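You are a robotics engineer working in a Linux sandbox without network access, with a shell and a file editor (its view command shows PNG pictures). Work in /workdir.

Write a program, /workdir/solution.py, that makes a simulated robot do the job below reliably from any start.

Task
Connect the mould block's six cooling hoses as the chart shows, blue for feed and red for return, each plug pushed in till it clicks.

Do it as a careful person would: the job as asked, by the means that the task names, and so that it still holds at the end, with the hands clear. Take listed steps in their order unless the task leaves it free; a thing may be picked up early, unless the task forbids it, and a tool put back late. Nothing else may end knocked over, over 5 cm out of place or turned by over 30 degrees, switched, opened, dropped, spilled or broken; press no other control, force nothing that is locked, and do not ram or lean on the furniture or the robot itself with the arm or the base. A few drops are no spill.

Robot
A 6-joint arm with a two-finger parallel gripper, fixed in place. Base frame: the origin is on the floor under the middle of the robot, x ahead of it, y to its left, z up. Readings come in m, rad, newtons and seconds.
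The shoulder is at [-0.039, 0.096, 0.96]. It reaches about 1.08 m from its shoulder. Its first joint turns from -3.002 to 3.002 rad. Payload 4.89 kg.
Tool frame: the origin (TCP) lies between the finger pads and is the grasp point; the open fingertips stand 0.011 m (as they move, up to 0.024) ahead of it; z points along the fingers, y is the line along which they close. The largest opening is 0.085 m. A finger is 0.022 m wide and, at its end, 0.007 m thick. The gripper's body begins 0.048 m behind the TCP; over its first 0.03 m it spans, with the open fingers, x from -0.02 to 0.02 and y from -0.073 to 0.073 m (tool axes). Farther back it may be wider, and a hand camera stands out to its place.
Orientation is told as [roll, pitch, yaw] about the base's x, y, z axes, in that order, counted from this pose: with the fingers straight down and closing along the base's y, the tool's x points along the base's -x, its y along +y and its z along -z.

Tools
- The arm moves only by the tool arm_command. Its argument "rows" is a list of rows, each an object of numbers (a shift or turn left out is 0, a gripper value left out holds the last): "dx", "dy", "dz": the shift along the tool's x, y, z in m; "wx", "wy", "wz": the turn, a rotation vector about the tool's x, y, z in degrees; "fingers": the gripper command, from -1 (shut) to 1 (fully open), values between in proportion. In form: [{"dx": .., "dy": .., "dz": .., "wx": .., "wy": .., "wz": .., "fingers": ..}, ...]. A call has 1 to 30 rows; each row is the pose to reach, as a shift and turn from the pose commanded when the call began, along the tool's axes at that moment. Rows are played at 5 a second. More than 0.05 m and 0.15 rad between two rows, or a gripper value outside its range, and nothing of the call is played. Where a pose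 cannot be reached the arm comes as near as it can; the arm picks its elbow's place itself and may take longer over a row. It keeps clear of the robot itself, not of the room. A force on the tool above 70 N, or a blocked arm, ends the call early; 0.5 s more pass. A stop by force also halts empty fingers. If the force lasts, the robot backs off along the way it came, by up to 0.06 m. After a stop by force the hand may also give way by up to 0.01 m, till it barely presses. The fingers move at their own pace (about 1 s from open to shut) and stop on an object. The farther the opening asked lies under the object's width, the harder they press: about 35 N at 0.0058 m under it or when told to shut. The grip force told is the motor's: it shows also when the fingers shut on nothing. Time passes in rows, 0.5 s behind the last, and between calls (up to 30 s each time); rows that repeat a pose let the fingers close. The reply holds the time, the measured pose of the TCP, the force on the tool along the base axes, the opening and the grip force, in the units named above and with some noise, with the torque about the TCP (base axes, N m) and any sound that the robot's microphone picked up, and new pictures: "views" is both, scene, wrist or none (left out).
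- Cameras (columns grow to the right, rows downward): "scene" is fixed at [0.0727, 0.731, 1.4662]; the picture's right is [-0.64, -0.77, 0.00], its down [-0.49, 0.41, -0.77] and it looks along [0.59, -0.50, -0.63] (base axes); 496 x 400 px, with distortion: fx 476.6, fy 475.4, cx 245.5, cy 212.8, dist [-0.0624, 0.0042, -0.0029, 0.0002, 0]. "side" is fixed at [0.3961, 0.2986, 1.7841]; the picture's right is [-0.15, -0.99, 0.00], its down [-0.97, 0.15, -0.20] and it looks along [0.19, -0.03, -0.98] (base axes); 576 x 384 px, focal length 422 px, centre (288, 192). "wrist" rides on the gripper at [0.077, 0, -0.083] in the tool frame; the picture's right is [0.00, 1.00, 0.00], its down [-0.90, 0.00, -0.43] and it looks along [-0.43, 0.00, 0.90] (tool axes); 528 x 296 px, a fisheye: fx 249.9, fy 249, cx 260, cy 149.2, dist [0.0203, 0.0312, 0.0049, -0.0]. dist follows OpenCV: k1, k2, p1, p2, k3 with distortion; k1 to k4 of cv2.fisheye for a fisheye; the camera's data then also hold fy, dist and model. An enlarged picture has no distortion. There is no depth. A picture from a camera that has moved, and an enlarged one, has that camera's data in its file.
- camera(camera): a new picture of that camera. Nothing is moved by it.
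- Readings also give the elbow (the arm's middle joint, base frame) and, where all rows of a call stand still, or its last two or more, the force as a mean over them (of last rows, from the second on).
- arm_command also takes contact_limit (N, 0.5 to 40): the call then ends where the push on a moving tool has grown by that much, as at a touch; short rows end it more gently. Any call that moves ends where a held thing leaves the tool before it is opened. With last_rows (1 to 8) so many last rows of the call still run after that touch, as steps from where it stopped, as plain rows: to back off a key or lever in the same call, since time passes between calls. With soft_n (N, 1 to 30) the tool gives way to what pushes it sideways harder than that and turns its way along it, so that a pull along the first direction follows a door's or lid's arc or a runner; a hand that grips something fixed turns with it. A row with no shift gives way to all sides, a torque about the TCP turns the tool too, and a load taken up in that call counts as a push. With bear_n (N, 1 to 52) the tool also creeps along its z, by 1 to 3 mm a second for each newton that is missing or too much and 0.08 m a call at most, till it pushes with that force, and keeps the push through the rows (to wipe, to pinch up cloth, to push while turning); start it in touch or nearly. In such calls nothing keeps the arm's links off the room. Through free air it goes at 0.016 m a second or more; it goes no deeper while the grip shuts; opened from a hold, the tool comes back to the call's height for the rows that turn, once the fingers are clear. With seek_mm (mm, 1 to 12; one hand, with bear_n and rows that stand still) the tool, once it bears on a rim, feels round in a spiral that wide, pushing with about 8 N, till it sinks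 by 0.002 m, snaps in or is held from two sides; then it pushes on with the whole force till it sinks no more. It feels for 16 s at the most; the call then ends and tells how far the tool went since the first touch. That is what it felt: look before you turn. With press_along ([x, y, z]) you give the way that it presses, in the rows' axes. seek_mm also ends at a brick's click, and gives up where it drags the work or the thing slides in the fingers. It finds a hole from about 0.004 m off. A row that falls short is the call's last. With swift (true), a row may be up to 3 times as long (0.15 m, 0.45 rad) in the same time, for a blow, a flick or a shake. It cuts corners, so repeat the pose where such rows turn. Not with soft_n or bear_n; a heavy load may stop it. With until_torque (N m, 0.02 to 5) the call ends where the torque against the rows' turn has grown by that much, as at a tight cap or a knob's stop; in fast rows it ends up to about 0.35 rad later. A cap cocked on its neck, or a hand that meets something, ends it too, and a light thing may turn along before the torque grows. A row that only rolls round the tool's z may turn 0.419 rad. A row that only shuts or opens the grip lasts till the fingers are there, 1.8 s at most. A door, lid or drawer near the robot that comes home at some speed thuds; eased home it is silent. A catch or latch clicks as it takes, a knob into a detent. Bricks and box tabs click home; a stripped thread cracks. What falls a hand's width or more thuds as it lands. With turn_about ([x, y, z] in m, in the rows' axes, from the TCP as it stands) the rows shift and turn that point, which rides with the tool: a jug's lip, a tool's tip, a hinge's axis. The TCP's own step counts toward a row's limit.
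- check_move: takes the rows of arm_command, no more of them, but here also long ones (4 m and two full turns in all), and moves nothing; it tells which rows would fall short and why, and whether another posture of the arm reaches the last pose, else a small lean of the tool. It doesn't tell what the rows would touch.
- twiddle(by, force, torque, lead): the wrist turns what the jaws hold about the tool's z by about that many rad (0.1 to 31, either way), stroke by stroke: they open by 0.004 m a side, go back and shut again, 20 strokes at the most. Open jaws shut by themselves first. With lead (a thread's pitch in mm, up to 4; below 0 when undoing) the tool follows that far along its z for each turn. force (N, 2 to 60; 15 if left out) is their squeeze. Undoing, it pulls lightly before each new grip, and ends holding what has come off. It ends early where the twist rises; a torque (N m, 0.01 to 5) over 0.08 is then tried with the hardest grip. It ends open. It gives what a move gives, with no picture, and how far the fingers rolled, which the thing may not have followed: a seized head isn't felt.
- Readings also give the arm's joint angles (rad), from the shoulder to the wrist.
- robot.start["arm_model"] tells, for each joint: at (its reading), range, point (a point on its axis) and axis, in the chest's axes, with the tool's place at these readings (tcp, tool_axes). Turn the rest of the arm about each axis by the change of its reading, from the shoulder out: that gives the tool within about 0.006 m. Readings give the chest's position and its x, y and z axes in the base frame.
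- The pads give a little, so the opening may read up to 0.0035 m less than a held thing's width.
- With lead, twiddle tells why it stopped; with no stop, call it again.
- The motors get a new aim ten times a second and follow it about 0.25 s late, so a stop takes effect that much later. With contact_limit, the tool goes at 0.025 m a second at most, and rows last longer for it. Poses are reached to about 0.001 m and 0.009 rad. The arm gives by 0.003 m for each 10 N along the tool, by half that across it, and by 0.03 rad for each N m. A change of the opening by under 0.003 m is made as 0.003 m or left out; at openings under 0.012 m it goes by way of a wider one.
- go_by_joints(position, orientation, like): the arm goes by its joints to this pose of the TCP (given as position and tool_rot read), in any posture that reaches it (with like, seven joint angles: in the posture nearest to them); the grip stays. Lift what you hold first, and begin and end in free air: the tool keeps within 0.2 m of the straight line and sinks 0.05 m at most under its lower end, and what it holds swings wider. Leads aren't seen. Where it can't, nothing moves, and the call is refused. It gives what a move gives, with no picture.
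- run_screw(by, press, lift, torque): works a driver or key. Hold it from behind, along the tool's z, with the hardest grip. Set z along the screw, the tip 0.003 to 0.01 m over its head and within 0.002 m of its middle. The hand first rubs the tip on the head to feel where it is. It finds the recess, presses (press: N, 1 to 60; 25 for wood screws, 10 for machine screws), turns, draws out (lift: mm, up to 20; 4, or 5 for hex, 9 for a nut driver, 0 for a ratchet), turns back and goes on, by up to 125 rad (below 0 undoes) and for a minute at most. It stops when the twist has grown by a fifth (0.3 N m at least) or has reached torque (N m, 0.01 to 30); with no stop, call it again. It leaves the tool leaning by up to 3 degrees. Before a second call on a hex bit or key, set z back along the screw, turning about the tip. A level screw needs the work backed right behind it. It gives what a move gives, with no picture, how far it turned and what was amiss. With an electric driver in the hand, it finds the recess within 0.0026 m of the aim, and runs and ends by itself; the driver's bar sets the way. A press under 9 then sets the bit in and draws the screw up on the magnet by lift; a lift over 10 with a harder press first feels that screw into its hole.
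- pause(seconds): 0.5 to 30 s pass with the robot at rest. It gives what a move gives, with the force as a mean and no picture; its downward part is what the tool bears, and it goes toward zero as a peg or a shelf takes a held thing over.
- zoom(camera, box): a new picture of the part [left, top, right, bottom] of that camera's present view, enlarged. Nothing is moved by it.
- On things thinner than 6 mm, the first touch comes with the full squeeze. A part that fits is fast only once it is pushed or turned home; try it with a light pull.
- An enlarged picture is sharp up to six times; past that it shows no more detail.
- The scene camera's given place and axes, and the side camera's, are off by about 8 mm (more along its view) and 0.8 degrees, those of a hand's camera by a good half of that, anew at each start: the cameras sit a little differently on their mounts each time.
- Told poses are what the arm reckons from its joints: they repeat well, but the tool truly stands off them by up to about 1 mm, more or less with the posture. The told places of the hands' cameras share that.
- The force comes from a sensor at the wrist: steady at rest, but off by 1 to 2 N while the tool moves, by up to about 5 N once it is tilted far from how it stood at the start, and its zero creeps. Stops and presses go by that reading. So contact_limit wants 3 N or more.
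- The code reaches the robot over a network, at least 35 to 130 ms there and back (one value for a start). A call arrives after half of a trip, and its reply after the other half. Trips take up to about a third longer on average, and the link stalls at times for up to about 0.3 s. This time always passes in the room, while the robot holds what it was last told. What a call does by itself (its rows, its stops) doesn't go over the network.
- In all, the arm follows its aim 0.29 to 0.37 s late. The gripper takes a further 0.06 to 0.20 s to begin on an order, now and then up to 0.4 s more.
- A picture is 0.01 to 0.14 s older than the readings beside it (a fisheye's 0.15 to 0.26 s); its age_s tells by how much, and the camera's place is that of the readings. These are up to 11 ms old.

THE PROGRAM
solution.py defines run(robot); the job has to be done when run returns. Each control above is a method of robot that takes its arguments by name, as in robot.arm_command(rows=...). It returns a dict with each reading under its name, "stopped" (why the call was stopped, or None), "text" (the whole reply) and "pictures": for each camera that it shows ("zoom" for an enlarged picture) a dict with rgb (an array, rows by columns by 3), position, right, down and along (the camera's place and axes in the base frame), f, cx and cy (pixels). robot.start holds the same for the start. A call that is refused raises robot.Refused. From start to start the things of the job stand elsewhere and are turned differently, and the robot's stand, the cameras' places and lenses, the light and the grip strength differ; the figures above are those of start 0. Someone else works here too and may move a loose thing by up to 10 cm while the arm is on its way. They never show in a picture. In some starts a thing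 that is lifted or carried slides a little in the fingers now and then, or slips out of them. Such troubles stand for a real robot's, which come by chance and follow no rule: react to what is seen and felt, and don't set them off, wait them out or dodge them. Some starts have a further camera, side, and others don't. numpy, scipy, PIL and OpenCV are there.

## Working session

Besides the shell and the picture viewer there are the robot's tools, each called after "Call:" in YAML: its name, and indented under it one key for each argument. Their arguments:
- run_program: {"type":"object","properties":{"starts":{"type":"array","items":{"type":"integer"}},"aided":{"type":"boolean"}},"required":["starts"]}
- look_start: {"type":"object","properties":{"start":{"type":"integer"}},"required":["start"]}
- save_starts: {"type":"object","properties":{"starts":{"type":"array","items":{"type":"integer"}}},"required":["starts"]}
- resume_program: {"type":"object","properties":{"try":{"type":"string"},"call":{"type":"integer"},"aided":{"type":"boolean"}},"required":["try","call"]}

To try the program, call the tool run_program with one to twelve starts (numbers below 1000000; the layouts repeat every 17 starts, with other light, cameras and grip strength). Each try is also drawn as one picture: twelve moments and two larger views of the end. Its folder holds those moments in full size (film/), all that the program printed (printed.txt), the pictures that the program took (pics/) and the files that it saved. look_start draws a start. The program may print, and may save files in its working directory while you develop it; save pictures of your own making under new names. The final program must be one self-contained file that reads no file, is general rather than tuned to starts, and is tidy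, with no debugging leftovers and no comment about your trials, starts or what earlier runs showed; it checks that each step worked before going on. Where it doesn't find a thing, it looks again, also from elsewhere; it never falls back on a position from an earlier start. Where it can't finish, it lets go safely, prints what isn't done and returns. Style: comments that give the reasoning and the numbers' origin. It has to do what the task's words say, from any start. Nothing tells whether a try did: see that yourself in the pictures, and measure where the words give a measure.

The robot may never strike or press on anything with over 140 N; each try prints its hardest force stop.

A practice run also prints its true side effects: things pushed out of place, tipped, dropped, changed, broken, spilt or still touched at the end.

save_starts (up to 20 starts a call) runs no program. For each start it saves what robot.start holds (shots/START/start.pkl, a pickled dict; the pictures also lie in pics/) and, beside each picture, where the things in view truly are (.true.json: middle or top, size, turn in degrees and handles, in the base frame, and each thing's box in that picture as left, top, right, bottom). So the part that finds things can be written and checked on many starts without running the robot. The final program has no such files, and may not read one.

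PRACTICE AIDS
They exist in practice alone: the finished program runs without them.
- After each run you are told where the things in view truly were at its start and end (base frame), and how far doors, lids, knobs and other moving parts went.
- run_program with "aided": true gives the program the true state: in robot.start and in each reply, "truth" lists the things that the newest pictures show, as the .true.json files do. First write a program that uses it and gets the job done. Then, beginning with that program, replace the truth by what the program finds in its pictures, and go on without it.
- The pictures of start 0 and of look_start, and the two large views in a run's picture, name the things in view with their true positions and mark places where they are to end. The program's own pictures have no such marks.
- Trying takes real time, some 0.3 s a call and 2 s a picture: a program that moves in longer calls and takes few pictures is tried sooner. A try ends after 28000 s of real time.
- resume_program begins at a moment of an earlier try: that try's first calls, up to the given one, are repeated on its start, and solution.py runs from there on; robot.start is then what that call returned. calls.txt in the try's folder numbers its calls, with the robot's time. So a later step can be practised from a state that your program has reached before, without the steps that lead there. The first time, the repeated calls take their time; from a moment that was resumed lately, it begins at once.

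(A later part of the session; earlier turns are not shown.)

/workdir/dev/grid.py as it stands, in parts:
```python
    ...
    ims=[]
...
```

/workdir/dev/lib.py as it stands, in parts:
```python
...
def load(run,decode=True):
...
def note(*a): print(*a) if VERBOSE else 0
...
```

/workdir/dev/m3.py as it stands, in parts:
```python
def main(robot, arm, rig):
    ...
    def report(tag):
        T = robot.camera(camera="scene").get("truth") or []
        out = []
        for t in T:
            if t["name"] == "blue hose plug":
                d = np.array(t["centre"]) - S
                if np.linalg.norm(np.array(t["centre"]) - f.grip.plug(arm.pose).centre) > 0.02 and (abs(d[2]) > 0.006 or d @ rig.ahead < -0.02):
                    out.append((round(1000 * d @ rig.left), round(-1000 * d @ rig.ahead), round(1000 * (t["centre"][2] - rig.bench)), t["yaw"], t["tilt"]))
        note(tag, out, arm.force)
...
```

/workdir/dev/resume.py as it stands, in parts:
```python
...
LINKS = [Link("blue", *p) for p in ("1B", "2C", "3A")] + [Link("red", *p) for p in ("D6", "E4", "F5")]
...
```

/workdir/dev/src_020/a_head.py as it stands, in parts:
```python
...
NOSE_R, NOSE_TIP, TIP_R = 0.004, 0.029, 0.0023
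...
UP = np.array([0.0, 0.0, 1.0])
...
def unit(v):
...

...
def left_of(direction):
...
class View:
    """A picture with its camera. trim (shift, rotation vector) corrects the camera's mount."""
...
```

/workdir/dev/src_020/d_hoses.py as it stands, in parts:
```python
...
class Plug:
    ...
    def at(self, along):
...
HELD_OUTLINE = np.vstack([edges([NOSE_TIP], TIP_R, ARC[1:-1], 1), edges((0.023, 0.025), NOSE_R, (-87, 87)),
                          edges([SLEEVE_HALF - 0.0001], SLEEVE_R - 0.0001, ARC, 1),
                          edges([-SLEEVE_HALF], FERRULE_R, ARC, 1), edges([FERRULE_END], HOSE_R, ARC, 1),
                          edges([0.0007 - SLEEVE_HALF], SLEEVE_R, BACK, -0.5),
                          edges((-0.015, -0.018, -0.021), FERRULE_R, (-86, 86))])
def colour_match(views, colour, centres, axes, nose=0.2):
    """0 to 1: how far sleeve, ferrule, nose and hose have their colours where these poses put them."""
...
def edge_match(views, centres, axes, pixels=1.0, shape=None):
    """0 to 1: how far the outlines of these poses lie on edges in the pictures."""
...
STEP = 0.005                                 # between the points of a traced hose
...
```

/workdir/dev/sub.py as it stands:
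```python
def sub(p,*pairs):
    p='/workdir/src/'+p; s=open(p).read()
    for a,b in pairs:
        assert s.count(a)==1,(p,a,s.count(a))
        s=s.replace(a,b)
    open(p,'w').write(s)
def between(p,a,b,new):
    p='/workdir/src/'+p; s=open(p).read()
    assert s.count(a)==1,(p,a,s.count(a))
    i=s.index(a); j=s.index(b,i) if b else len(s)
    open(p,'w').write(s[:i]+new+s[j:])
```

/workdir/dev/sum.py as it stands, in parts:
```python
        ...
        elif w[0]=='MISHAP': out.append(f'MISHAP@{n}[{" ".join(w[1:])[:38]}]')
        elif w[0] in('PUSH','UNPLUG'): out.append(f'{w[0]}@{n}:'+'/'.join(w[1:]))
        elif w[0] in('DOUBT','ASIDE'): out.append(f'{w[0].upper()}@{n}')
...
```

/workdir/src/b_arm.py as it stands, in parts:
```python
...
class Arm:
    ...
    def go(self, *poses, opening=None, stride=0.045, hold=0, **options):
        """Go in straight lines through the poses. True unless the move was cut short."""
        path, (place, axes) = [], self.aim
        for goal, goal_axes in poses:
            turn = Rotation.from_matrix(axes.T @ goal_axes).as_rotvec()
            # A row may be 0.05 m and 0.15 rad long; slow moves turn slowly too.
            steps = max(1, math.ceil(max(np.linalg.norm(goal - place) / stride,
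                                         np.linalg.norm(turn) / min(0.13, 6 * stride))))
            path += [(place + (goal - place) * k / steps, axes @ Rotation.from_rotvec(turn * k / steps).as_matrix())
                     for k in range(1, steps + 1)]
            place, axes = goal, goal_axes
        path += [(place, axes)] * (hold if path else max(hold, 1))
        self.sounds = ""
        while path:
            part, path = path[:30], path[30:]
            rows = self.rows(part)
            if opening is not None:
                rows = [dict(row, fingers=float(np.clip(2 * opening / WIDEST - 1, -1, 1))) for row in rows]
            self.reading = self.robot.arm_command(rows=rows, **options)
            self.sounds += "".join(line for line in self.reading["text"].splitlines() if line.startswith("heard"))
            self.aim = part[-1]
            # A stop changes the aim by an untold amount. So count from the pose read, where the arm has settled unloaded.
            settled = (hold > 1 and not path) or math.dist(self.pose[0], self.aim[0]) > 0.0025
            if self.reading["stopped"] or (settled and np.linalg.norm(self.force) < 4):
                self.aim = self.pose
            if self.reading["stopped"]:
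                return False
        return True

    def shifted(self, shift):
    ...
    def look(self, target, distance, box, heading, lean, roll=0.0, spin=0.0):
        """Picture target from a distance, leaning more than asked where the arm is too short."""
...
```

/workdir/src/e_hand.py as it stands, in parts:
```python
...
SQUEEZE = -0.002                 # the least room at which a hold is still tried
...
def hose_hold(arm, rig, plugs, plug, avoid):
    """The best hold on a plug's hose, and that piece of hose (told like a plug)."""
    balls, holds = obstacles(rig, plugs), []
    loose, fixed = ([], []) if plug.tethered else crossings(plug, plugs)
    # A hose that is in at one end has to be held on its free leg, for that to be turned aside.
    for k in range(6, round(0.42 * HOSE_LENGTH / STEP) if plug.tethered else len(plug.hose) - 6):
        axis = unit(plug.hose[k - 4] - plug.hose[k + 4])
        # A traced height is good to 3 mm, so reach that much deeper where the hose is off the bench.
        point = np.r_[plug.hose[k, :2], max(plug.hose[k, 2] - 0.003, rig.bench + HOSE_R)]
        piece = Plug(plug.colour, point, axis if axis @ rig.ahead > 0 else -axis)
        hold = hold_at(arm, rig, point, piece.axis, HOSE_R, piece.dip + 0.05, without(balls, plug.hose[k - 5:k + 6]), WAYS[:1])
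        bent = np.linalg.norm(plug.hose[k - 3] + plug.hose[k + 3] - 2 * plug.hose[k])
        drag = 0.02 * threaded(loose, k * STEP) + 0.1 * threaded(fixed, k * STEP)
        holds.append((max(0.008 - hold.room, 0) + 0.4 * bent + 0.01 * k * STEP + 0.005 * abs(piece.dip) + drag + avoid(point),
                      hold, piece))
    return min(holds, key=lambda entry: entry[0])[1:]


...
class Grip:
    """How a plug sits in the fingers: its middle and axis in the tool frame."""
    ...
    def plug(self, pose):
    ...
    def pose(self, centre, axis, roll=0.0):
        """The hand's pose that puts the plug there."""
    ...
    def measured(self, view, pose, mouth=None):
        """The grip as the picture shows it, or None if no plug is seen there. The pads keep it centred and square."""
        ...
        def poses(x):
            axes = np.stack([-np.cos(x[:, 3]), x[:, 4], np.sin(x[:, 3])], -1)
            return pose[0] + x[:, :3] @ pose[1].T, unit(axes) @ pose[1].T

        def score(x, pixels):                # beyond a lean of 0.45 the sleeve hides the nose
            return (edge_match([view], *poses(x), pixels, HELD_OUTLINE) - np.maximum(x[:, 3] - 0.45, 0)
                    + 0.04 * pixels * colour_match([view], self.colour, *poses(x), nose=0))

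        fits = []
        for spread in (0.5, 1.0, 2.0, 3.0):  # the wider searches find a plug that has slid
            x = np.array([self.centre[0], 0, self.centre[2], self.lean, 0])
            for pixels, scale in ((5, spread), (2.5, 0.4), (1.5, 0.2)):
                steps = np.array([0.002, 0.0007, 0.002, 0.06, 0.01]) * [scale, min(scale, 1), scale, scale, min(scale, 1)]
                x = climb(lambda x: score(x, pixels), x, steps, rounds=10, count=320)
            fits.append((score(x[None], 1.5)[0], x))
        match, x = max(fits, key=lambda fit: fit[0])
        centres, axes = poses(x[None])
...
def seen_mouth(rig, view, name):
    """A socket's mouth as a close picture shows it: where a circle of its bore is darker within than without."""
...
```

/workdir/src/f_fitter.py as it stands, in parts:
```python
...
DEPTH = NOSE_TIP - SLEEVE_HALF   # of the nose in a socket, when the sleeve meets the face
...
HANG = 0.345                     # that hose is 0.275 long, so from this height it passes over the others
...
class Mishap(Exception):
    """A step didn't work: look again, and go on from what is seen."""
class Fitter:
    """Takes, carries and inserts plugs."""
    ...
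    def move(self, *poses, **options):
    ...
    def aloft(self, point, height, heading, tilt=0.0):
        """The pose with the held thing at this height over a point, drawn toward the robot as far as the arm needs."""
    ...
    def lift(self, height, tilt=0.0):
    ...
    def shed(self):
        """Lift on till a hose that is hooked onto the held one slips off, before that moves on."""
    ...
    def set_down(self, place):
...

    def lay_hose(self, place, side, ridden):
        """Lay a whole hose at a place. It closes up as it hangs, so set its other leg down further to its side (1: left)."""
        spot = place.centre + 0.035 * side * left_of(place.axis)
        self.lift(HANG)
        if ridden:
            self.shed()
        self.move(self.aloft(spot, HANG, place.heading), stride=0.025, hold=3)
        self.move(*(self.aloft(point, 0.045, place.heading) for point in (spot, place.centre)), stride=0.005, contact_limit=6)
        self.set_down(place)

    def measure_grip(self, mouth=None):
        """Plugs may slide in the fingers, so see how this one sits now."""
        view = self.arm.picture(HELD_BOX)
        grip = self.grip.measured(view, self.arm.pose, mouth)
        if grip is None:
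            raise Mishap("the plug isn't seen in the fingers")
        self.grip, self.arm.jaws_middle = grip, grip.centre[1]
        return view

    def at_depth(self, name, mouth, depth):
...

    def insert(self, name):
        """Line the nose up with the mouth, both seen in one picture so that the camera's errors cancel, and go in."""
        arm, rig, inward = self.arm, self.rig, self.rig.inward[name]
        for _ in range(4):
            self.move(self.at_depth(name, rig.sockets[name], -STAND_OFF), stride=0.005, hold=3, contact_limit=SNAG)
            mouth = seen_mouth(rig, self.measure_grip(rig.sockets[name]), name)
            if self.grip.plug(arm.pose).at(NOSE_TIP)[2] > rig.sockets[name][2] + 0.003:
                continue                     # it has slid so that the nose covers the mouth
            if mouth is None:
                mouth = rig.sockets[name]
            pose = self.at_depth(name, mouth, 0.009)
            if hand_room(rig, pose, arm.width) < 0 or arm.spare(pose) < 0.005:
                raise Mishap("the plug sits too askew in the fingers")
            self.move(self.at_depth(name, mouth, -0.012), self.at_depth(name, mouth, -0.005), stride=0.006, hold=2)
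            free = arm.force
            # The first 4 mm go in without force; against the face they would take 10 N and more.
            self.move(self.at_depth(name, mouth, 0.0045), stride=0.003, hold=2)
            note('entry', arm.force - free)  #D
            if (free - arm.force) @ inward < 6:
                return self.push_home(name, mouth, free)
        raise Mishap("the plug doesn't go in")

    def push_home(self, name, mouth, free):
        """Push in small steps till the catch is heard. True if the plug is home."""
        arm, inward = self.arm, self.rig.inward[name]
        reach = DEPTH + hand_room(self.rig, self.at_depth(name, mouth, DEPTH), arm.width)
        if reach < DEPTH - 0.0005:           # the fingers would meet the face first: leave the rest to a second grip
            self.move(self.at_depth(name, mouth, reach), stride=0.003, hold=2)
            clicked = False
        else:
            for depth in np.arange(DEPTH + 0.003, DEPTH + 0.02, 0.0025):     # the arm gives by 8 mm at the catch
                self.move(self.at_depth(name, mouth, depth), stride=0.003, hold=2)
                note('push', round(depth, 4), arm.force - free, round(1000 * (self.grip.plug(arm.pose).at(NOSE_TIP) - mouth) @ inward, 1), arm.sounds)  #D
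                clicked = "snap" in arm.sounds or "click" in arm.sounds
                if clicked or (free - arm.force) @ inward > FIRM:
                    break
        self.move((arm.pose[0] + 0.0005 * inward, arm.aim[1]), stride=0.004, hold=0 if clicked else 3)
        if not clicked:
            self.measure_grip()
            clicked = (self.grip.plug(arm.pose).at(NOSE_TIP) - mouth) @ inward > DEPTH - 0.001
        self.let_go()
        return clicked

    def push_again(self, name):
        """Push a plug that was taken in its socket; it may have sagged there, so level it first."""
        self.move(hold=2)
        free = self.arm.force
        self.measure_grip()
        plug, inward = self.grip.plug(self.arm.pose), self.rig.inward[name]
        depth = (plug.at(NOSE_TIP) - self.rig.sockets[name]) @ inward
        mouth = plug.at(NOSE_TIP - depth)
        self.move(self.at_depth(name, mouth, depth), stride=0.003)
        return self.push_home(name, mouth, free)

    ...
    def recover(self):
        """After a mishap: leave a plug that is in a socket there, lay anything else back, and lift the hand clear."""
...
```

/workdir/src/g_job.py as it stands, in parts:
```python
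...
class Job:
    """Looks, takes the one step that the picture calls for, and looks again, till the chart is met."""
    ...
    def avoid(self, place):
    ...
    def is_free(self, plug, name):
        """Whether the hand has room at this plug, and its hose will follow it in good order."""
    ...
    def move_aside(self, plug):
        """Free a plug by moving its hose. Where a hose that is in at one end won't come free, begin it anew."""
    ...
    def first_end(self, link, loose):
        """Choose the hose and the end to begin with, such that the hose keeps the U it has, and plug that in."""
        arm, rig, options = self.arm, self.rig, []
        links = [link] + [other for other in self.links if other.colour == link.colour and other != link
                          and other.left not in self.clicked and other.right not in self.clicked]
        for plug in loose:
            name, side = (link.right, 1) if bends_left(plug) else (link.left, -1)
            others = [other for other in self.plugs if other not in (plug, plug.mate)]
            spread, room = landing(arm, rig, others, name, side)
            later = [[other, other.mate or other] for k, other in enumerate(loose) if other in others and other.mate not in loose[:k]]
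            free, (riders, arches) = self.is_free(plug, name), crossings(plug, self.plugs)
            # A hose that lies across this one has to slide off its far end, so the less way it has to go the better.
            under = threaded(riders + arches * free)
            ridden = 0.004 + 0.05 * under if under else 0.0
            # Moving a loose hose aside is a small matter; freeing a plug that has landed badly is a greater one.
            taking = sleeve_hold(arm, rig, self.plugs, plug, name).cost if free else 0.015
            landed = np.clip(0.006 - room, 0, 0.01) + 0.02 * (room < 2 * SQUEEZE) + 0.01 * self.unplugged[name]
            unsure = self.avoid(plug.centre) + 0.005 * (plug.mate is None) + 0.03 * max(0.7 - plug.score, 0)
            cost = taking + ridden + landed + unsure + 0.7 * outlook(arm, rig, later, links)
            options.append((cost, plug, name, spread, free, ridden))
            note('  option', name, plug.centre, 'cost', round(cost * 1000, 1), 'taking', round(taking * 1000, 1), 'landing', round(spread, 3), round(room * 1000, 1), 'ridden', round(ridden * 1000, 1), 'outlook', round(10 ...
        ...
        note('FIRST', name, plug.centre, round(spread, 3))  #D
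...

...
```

```bash
cd /workdir && cat > dev/t_held2.py <<'EOF'
"""nose height against the truth for variants of the held-plug fit"""
exec(open('/workdir/dev/lib.py').read())
from multiprocessing import Pool
D=[d for d in pickle.load(open('/tmp/held.pkl','rb')) if d['true']]
class R: pass
def one(d):
    view=View(d['picture'],d['trim']); pose=d['pose']; rig=R(); rig.sockets={d['name']:d['socket']}; rig.inward={d['name']:d['inward']}
    mouth=seen_mouth(rig,view,d['name']); t=d['true']
    if mouth is None: mouth=d['socket']
    up=math.sin(math.radians(t['tilt']-90))*(1 if t['yaw']>0 else -1)
    true=t['centre'][2]+0.026*up-0.788
    mk=lambda x:Plug(d['colour'],pose[0]+pose[1]@x[:3],pose[1]@np.array([-math.cos(x[3]),0,math.sin(x[3])]))
    plan,old=mk(d['plan']),mk(d['held'])
    g=Grip(plan,pose).measured(view,pose,d['socket']); new=g.plug(pose) if g else plan
    ray=unit(old.centre-view.origin)
    return [1000*(p.at(NOSE_TIP)[2]-mouth[2]-true) for p in (plan,old,new)]+[1000*(p.at(0.003)-t['centre'])@ray for p in (plan,old,new)]+[-p.dip-up for p in (plan,old,new)]+[d['plan'][3],d['name'] in '123',d['name'] in '456',g is None]
with Pool(2) as P: A=np.array(P.map(one,D),float)
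print('nose z: plan old new | los: plan old new | pitch: plan old new')
for nm,m in(('block',(A[:,10]==0)&(A[:,11]==0)),('feed',A[:,10]==1),('ret',A[:,11]==1),('lean>.3',A[:,9]>0.3)):
    print(nm,m.sum(),'mean',np.median(A[m,:9],0).round(2),'\n      sd',A[m,:9].std(0).round(2))
print('none',A[:,12].sum())
for d,a in zip(D,A):
    if max(abs(a[1:3]))>1.7: print(d['run'],d['n'],d['name'],a[:10].round(2))
EOF
time python3 dev/t_held2.py
```

```text
nose z: plan old new | los: plan old new | pitch: plan old new
block 101 mean [-0.67 -0.09 -0.09  0.15  0.99  1.01  0.01  0.02  0.02] 
      sd [1.43 0.57 0.56 1.19 1.05 1.05 0.03 0.02 0.01]
feed 62 mean [-0.26  0.15  0.16  0.01  0.69  0.72  0.01  0.03  0.03] 
      sd [1.17 0.78 0.72 1.38 1.32 1.27 0.02 0.02 0.02]
ret 40 mean [-0.01  0.26  0.26 -0.15  0.06  0.06  0.01  0.02  0.02] 
      sd [1.57 1.26 1.26 0.74 0.89 0.88 0.03 0.05 0.05]
lean>.3 34 mean [-0.52  0.06  0.08 -0.24  0.49  0.54  0.02  0.01  0.01] 
      sd [1.59 1.06 0.99 1.31 1.42 1.36 0.02 0.03 0.03]
none 0.0
019_start20 110 4 [ 4.51  4.82  4.82 -1.17  0.55  0.59  0.09  0.2   0.2   0.26]
019_start24 81 6 [-0.09 -2.   -1.98 -0.16  1.6   1.62  0.01 -0.01 -0.01  0.36]
020_start40 411 A [-3.6  -2.08 -2.06  1.89  2.21  2.14 -0.04 -0.04 -0.04  0.36]
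021_start41 181 5 [-1.61 -1.83 -1.87  0.71 -0.69 -0.64 -0.05 -0.08 -0.08  0.26]
021_start48 207 5 [1.48 4.94 4.98 0.83 1.2  1.17 0.09 0.2  0.2  0.26]
021_start50 186 5 [ 2.15  2.74  2.72 -1.63  2.51  2.49  0.05  0.14  0.14  0.36]
021_start50 321 2 [ 0.7  -2.39  0.34 -1.43  3.02  0.87  0.   -0.03  0.01  0.36]
021_start50 351 2 [-1.2  -2.99 -3.01 -1.01  3.9   3.89 -0.04 -0.02 -0.02  0.36]
real	1m2.021s
user	1m57.637s
sys	0m0.505s
```

```bash
cd /workdir && python3 - <<'EOF'
exec(open('dev/sub.py').read())
sub('e_hand.py',
('''        def score(x, pixels):                # beyond a lean of 0.45 the sleeve hides the nose
            return (edge_match([view], *poses(x), pixels, HELD_OUTLINE) - np.maximum(x[:, 3] - 0.45, 0)
                    + 0.04 * pixels * colour_match([view], self.colour, *poses(x), nose=0))
''','''        def score(x, pixels):
            # One picture tells the range only to 2 mm, so the depth in the fingers stays as it was unless that fits badly.
            sunk = ((x[:, :3] - self.centre) @ np.cross([0, 1, 0], self.axis) / 0.003) ** 2
            hidden = np.maximum(x[:, 3] - 0.45, 0)               # beyond this lean the sleeve hides the nose
            return (edge_match([view], *poses(x), pixels, HELD_OUTLINE) - 0.05 * sunk / (1 + sunk) - hidden
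                    + 0.04 * pixels * colour_match([view], self.colour, *poses(x), nose=0))
'''))
EOF
sed -i "s/up=math.sin(math.radians(t\['tilt'\]-90))\*(1 if t\['yaw'\]>0 else -1)/up=math.sin(math.radians(t['tilt']-90))/" dev/t_held2.py; python3 dev/t_held2.py
```

```text
nose z: plan old new | los: plan old new | pitch: plan old new
block 101 mean [-0.67 -0.04 -0.04  0.15  0.99  0.88  0.01  0.02  0.02] 
      sd [1.37 0.46 0.48 1.19 1.05 1.4  0.03 0.01 0.01]
feed 62 mean [-0.02  0.2   0.16  0.01  0.69  0.8   0.02  0.03  0.03] 
      sd [1.16 0.77 0.69 1.38 1.32 1.42 0.02 0.01 0.01]
ret 40 mean [-0.08  0.26  0.23 -0.15  0.06  0.39  0.01  0.02  0.02] 
      sd [1.3  0.54 0.79 0.74 0.89 1.28 0.03 0.01 0.01]
lean>.3 34 mean [-0.5   0.06 -0.08 -0.24  0.49  0.93  0.02  0.01  0.02] 
      sd [1.44 0.87 0.87 1.31 1.42 2.02 0.02 0.02 0.02]
none 0.0
019_start24 81 6 [-0.09 -2.   -1.73 -0.16  1.6   1.07  0.01 -0.01 -0.02  0.36]
019_start25 132 4 [-3.5   0.17 -2.53 -0.44  0.02  3.83 -0.01  0.01 -0.01  0.36]
021_start50 321 2 [ 0.7  -2.39  0.44 -1.43  3.02  0.53  0.   -0.03  0.    0.36]
021_start50 351 2 [-1.2  -2.99 -2.41 -1.01  3.9   2.55 -0.04 -0.02 -0.03  0.36]
```

```bash
cd /workdir && python3 - <<'EOF'
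exec(open('dev/sub.py').read())
between('e_hand.py','        def score(x, pixels):\n','        fits = []','''        def score(x, pixels):                # beyond a lean of 0.45 the sleeve hides the nose
            return (edge_match([view], *poses(x), pixels, HELD_OUTLINE) - np.maximum(x[:, 3] - 0.45, 0)
                    + 0.04 * pixels * colour_match([view], self.colour, *poses(x), nose=0))

''')
EOF
cat > dev/m1.py <<'EOF'
def main(robot, arm, rig):
    f = Fitter(arm, rig); name = '2'; inward = rig.inward[name]
    pose = arm.pose
    x = [-0.0065, -0.0003, 0.0229, 0.3912]
    f.grip = Grip(Plug('blue', pose[0] + pose[1] @ x[:3], pose[1] @ np.array([-math.cos(x[3]), 0, math.sin(x[3])])), pose)
    def true():
        r = robot.zoom(camera='wrist', box=[195, 139, 325, 269])
        t = min([t for t in r['truth'] if t['name'] == 'blue hose plug'], key=lambda t: math.dist(t['centre'], arm.pose[0]))
        return np.round(1000 * (np.array(t['centre']) - rig.sockets[name])), t['tilt'], np.round(1000 * (f.grip.plug(arm.pose).at(0.003) - rig.sockets[name]), 1)
    for off in ((0, 0), (0, -0.0028), (0, -0.006), (0.003, -0.0028)):
        mouth = rig.sockets[name] + off[1] * UP + off[0] * rig.left
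        f.move(f.at_depth(name, mouth, -0.012), f.at_depth(name, mouth, -0.005), stride=0.006, hold=2)
        free = arm.force
        for d in (0.0045, 0.007, 0.0095):
            f.move(f.at_depth(name, mouth, d), stride=0.003, hold=2)
            print(off, d, arm.force - free)
            if (free - arm.force) @ inward > 6: break
        print('  ', *true())
        if (free - arm.force) @ inward > 6:
            f.move(f.at_depth(name, mouth, 0.0), stride=0.003, hold=2)
            arm.go(hold=5, bear_n=8, seek_mm=4, press_along=list(map(float, inward @ arm.aim[1])))
            print('  seek', arm.reading['text'][:200].replace('\n', ' | '), arm.reading['stopped'], arm.force - free); arm.aim = arm.pose
            print('  ', *true())
        f.move(arm.shifted(-0.02 * inward), stride=0.004, hold=2)
        print('  out', *true())
EOF
python3 dev/resume.py 021_start50 dev/m1.py; grep -n -E "^(319|320|321|322)\b" runs/021_start50/calls.txt | cut -c1-150
```

```text
1693 lines
319:319 737.4 s arm_command
320:320 737.5 s zoom
321:321 739.9 s arm_command
322:322 741.8 s arm_command
```

Call:
resume_program:
  try: "021_start50"
  call: 319
  aided: true

```text
start 50: the program ran to its end; ended at 784 s after 32 calls; force stops 0; side effects: cw blue hose2 a is still touched; picture: runs/022_start50/film.png
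truly, at the start (base frame, m): blue hose middle [0.571, 0.667, 0.745]; blue hose plug middle [0.678, 0.662, 0.748], turned 74.0 degrees; blue hose plug middle [0.664, 0.614, 0.748], turned 74.0 degrees; blue hose middle [0.557, 0.477, 0.745]; blue hose plug middle [0.647, 0.533, 0.748], turned 108.0 degrees; blue hose plug middle [0.663, 0.486, 0.748], turned 109.0 degrees; blue hose middle [0.617, 0.404, 0.745]; blue hose plug middle [0.722, 0.42, 0.748], turned 85.0 degrees; blue hose plug middle [0.718, 0.37, 0.748], turned 85.0 degrees; red hose middle [0.554, 0.286, 0.745]; red hose plug middle [0.647, 0.335, 0.748], turned 104.0 degrees; red hose plug middle [0.662, 0.287, 0.748], turned 104.0 degrees; red hose middle [0.514, 0.204, 0.745]; red hose plug middle [0.616, 0.223, 0.748], turned 87.0 degrees; red hose plug middle [0.618, 0.192, 0.748], turned 97.0 degrees; red hose middle [0.594, 0.039, 0.745]
truly, at the end (base frame, m): blue hose middle [0.571, 0.667, 0.745]; blue hose plug middle [0.678, 0.662, 0.748], turned 74.0 degrees; blue hose plug middle [0.664, 0.614, 0.748], turned 74.0 degrees; blue hose middle [0.663, 0.514, 0.775]; blue hose plug middle [0.747, 0.614, 0.788], turned 92.0 degrees; blue hose plug middle [0.764, 0.426, 0.788], turned 93.0 degrees; blue hose middle [0.652, 0.464, 0.776]; blue hose plug middle [0.717, 0.57, 0.786], turned 90.0 degrees; blue hose plug middle [0.768, 0.382, 0.788], turned 93.0 degrees; red hose middle [0.663, 0.202, 0.786]; red hose plug middle [0.747, 0.14, 0.788], turned -90.0 degrees; red hose plug middle [0.78, 0.246, 0.788], turned -85.0 degrees; red hose middle [0.661, 0.245, 0.779]; red hose plug middle [0.776, 0.291, 0.788], turned 96.0 degrees; red hose plug middle [0.747, 0.185, 0.788], turned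 89.0 degrees; red hose middle [0.677, 0.216, 0.775]
(0, 0) 0.0045 [-3.82  0.56  0.44]
(0, 0) 0.007 [-14.86  -0.5    1.77]
   [-25.   1.   1.] 94 [-22.3   0.5  -1. ]
  seek t: 749.4 | position: [0.7218, 0.5702, 0.8032] | tool_rot: [-0.002, -0.373, -0.007] | ft_force: [-1.4, 0.4, 0.8] | mean force: [-6.46, -0.82, 0.83] | ft_torque: [-0.09, 0.06, 0.1] | width: 0.0168 | finger_force: 43. stopped in row 5: it sank and bears again, or is held from two sides; the commanded pose is now the measured one [-6.57  0.06 -0.08]
   [-19.   1.  -2.] 94 [-17.    0.4  -3.8]
  out [-39.   1.  -2.] 94 [-36.4   0.3  -4. ]
(0, -0.0028) 0.0045 [-0.17 -0.39  0.22]
(0, -0.0028) 0.007 [-2.43 -0.08 -2.13]
(0, -0.0028) 0.0095 [-5.88 -0.2  -3.  ]
   [-20.   1.  -2.] 95 [-17.7   0.2  -4.2]
  out [-38.   1.  -0.] 95 [-35.9  -0.1  -1.8]
(0, -0.006) 0.0045 [-0.3  -0.21 -0.25]
(0, -0.006) 0.007 [-1.14 -0.95 -0.72]
(0, -0.006) 0.0095 [-5.05  0.14 -0.88]
   [-20.   1.  -3.] 96 [-17.9   0.2  -6.5]
  out [-39.   1.  -2.] 96 [-36.7   0.2  -6.2]
(0.003, -0.0028) 0.0045 [-2.87  0.28 -0.32]
(0.003, -0.0028) 0.007 [-12.37  -3.11   0.28]
   [-25.   4.   1.] 96 [-22.3   2.9  -3.3]
  seek t: 781.6 | position: [0.722, 0.5699, 0.8013] | tool_rot: [0.0, -0.361, -0.004] | ft_force: [-1.9, 0.2, 0.9] | mean force: [-6.5, -1.02, 1.21] | ft_torque: [-0.11, 0.04, 0.08] | width: 0.0168 | finger_force: 43.7 | jo stopped in row 5: it sank and bears again, or is held from two sides; the commanded pose is now the measured one [-6.4  -0.15 -0.05]
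   [-20.   1.  -2.] 95 [-17.    0.2  -5.9]
  out [-39.   1.  -2.] 95 [-36.3   0.4  -6.3]
```

```bash
cd /workdir && python3 - <<'EOF'
exec(open('dev/sub.py').read())
between('f_fitter.py','''            self.move(self.at_depth(name, mouth, -0.012), self.at_depth''','    def push_home(','''            self.move(self.at_depth(name, mouth, -0.012), self.at_depth(name, mouth, -0.005), stride=0.006, hold=2)
            free = arm.force
            mouth = self.enter(name, mouth, free)
            if mouth is not None:
                return self.push_home(name, mouth, free)
        raise Mishap("the plug doesn't go in")

    def enter(self, name, mouth, free):
        """Get the nose into the mouth, feeling for that if it meets the face. Gives where it truly is, or None."""
        arm, inward = self.arm, self.rig.inward[name]
        for depth in (0.004, 0.007):         # so far it goes in with 3 N; against the face each mm takes 4 N
            self.move(self.at_depth(name, mouth, depth), stride=0.003, hold=2)
            note('entry', arm.force - free)  #D
            if (free - arm.force) @ inward > 6:
                break
        else:
            return mouth
        blocked = self.depth_in(mouth, inward)
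        self.move(self.at_depth(name, mouth, blocked - 0.003), stride=0.003, hold=2)
        arm.go(hold=5, bear_n=8, seek_mm=4, press_along=(inward @ arm.aim[1]).tolist())
        depth = self.depth_in(mouth, inward)
        note('SEEK', round(blocked * 1000, 1), round(depth * 1000, 1), arm.reading["stopped"])  #D
        return self.grip.plug(arm.pose).at(NOSE_TIP - depth) if depth > min(blocked + 0.003, 0.008) else None

''')
sub('f_fitter.py',
('''    def insert(self, name):''','''    def depth_in(self, mouth, inward):
        return (self.grip.plug(self.arm.pose).at(NOSE_TIP) - mouth) @ inward

    def insert(self, name):'''),
('''            clicked = (self.grip.plug(arm.pose).at(NOSE_TIP) - mouth) @ inward > DEPTH - 0.001''','''            clicked = self.depth_in(mouth, inward) > DEPTH - 0.001'''),
('''        plug, inward = self.grip.plug(self.arm.pose), self.rig.inward[name]
        depth = (plug.at(NOSE_TIP) - self.rig.sockets[name]) @ inward
        mouth = plug.at(NOSE_TIP - depth)
''','''        depth = self.depth_in(self.rig.sockets[name], self.rig.inward[name])
        mouth = self.grip.plug(self.arm.pose).at(NOSE_TIP - depth)
'''))
sub('b_arm.py',('''            if self.reading["stopped"] or (settled''','''            if self.reading["stopped"] or "bear_n" in options or (settled'''))
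EOF
cat > dev/m2.py <<'EOF'
def main(robot, arm, rig):
    job = Job(arm, rig, LINKS); job.clicked = list('D6E4'); f = job.fitter
    variants = [(0.06, 0.17, 0.07), (0.0, 0.17, 0.07), (0.09, 0.22, 0.09), (0.05, 0.10, 0.09)] * 4
    last = None
    for v in variants + [None]:
        job.tried = []
        for job.doubts in (0, 1, 2):
            job.look('red')
            loose = [p for p in job.plugs if p.colour == 'red' and not p.socket and p.mate and not p.mate.socket]
            if loose: break
        else: return
        p = loose[0]
        legs = cdist(p.hose[2:22, :2], p.hose[-22:-2, :2]).min()
        print(last, 'apart', round(1000 * math.dist(p.centre, p.mate.centre)), 'legs', round(1000 * legs), 'free', [int(job.is_free(q, '5')) for q in loose])
        if v is None: return
        def lay_hose(place, side, ridden):
            spot = place.centre + v[0] * side * left_of(place.axis)
            f.lift(HANG)
            f.move(f.aloft(spot, HANG, place.heading), stride=0.025, hold=3)
            f.move(f.aloft(spot, v[1], place.heading), f.aloft(place.centre, v[2], place.heading), stride=0.01)
            f.set_down(place)
        f.lay_hose = lay_hose
        hold, piece = hose_hold(arm, rig, job.plugs, p, job.avoid)
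        last = v, round(1000 * math.dist(piece.centre, p.centre))
        try: job.move_aside(p)
        except Mishap as m: print(m); f.recover()
EOF
python3 dev/resume.py 021_start48 dev/m2.py;  grep -n -E "^(14[0-9])\b" runs/021_start48/calls.txt | cut -c1-150
```

```text
1711 lines
140:140 321.7 s arm_command
141:141 323.6 s arm_command
142:142 330.1 s arm_command
143:143 333.7 s arm_command
144:144 333.8 s zoom
145:145 335.9 s arm_command
146:146 336.0 s zoom
147:147 337.9 s arm_command
148:148 338.0 s zoom
149:149 343.1 s arm_command
```

Call:
resume_program:
  try: "021_start48"
  call: 143
  aided: true

```text
start 48: the program ran to its end; ended at 1337 s after 330 calls; force stops 0; side effects: none; picture: runs/023_start48/film.png
truly, at the start (base frame, m): blue hose middle [0.617, 0.58, 0.745]; blue hose plug middle [0.723, 0.583, 0.748], turned 78.0 degrees; blue hose plug middle [0.713, 0.534, 0.748], turned 78.0 degrees; blue hose middle [0.558, 0.44, 0.745]; blue hose plug middle [0.663, 0.424, 0.748], turned 68.0 degrees; blue hose plug middle [0.644, 0.377, 0.748], turned 68.0 degrees; blue hose middle [0.615, 0.341, 0.745]; blue hose plug middle [0.722, 0.338, 0.748], turned 75.0 degrees; blue hose plug middle [0.709, 0.29, 0.748], turned 75.0 degrees; red hose middle [0.638, 0.211, 0.745]; red hose plug middle [0.741, 0.24, 0.748], turned 92.0 degrees; red hose plug middle [0.743, 0.19, 0.748], turned 92.0 degrees; red hose middle [0.65, 0.081, 0.745]; red hose plug middle [0.747, 0.125, 0.748], turned 101.0 degrees; red hose plug middle [0.757, 0.076, 0.748], turned 101.0 degrees; red hose middle [0.593, -0.02, 0.745]
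truly, at the end (base frame, m): blue hose middle [0.617, 0.58, 0.745]; blue hose plug middle [0.723, 0.583, 0.748], turned 78.0 degrees; blue hose plug middle [0.713, 0.534, 0.748], turned 78.0 degrees; blue hose middle [0.558, 0.44, 0.745]; blue hose plug middle [0.663, 0.424, 0.748], turned 68.0 degrees; blue hose plug middle [0.644, 0.377, 0.748], turned 68.0 degrees; blue hose middle [0.615, 0.341, 0.745]; blue hose plug middle [0.722, 0.338, 0.748], turned 75.0 degrees; blue hose plug middle [0.709, 0.29, 0.748], turned 75.0 degrees; red hose middle [0.593, 0.097, 0.746]; red hose plug middle [0.572, -0.004, 0.749], turned -178.0 degrees; red hose plug middle [0.614, -0.007, 0.749], turned 180.0 degrees; red hose middle [0.722, 0.117, 0.776]; red hose plug middle [0.813, 0.235, 0.788], turned 96.0 degrees; red hose plug middle [0.797, -0.004, 0.788], turned 87.0 degrees; red hose middle [0.705, 0.143, 0.78]
None apart 20 legs 27 free [0, 0]
((0.06, 0.17, 0.07), 68) apart 44 legs 45 free [1, 1]
((0.0, 0.17, 0.07), 63) apart 37 legs 43 free [1, 1]
((0.09, 0.22, 0.09), 123) apart 124 legs 66 free [0, 0]
((0.05, 0.1, 0.09), 111) apart 20 legs 26 free [0, 0]
((0.06, 0.17, 0.07), 77) apart 37 legs 40 free [0, 1]
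((0.0, 0.17, 0.07), 53) apart 34 legs 38 free [1, 1]
((0.09, 0.22, 0.09), 63) apart 55 legs 50 free [1, 1]
((0.05, 0.1, 0.09), 63) apart 34 legs 37 free [1, 1]
((0.06, 0.17, 0.07), 78) apart 36 legs 37 free [1, 1]
((0.0, 0.17, 0.07), 53) apart 40 legs 1 free [0, 0]
((0.09, 0.22, 0.09), 111) apart 23 legs 1 free [0, 0]
((0.05, 0.1, 0.09), 112) apart 83 legs 57 free [1, 1]
((0.06, 0.17, 0.07), 78) apart 37 legs 39 free [1, 1]
((0.0, 0.17, 0.07), 53) apart 32 legs 34 free [1, 1]
((0.09, 0.22, 0.09), 63) apart 45 legs 45 free [1, 1]
((0.05, 0.1, 0.09), 73) apart 43 legs 45 free [1, 1]
```

```bash
cd /workdir && python3 - <<'EOF'
exec(open('dev/sub.py').read())
between('f_fitter.py','    def lay_hose(','    def measure_grip(','''    def lay_hose(self, place, side, ridden):
        """Lay a whole hose at a place, with its other leg to this side (1: left).

        The U closes as it hangs. So its other plug, which is on the bench from a height of 0.2 on, is set down wide.
        """
        spot = place.centre + 0.08 * side * left_of(place.axis)
        self.lift(HANG)
        if ridden:
            self.shed()
        self.move(self.aloft(spot, HANG, place.heading), stride=0.025, hold=3)
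        self.move(self.aloft(spot, 0.2, place.heading), self.aloft(place.centre, 0.08, place.heading), stride=0.01)
        self.set_down(place)

''')
sub('e_hand.py',
('''        holds.append((max(0.008 - hold.room, 0) + 0.4 * bent + 0.01 * k * STEP + 0.005 * abs(piece.dip) + drag + avoid(point),
                      hold, piece))
''','''        overhang = min(k, len(plug.hose) - k) * STEP             # the more of it, the less sure how the plug will lie
        cost = max(0.008 - hold.room, 0) + 0.4 * bent + 0.03 * overhang + 0.005 * abs(piece.dip) + drag + avoid(point)
        holds.append((cost, hold, piece))
'''))
sub('g_job.py',
('''np.clip(0.006 - room, 0, 0.01) + 0.02 * (room < 2 * SQUEEZE) + 0.01''','''np.interp(room, (-0.003, 0.001, 0.006), (0.03, 0.005, 0.0)) + 0.01'''))
EOF
sed -i "s/elif w\[0\] in('PUSH','UNPLUG')/elif w[0]=='SEEK': out.append(f'SEEK@{n}:{w[1]}>{w[2]}')\n        elif w[0] in('PUSH','UNPLUG')/" dev/sum.py; python3 dev/build.py
```

```text
1672 lines
```

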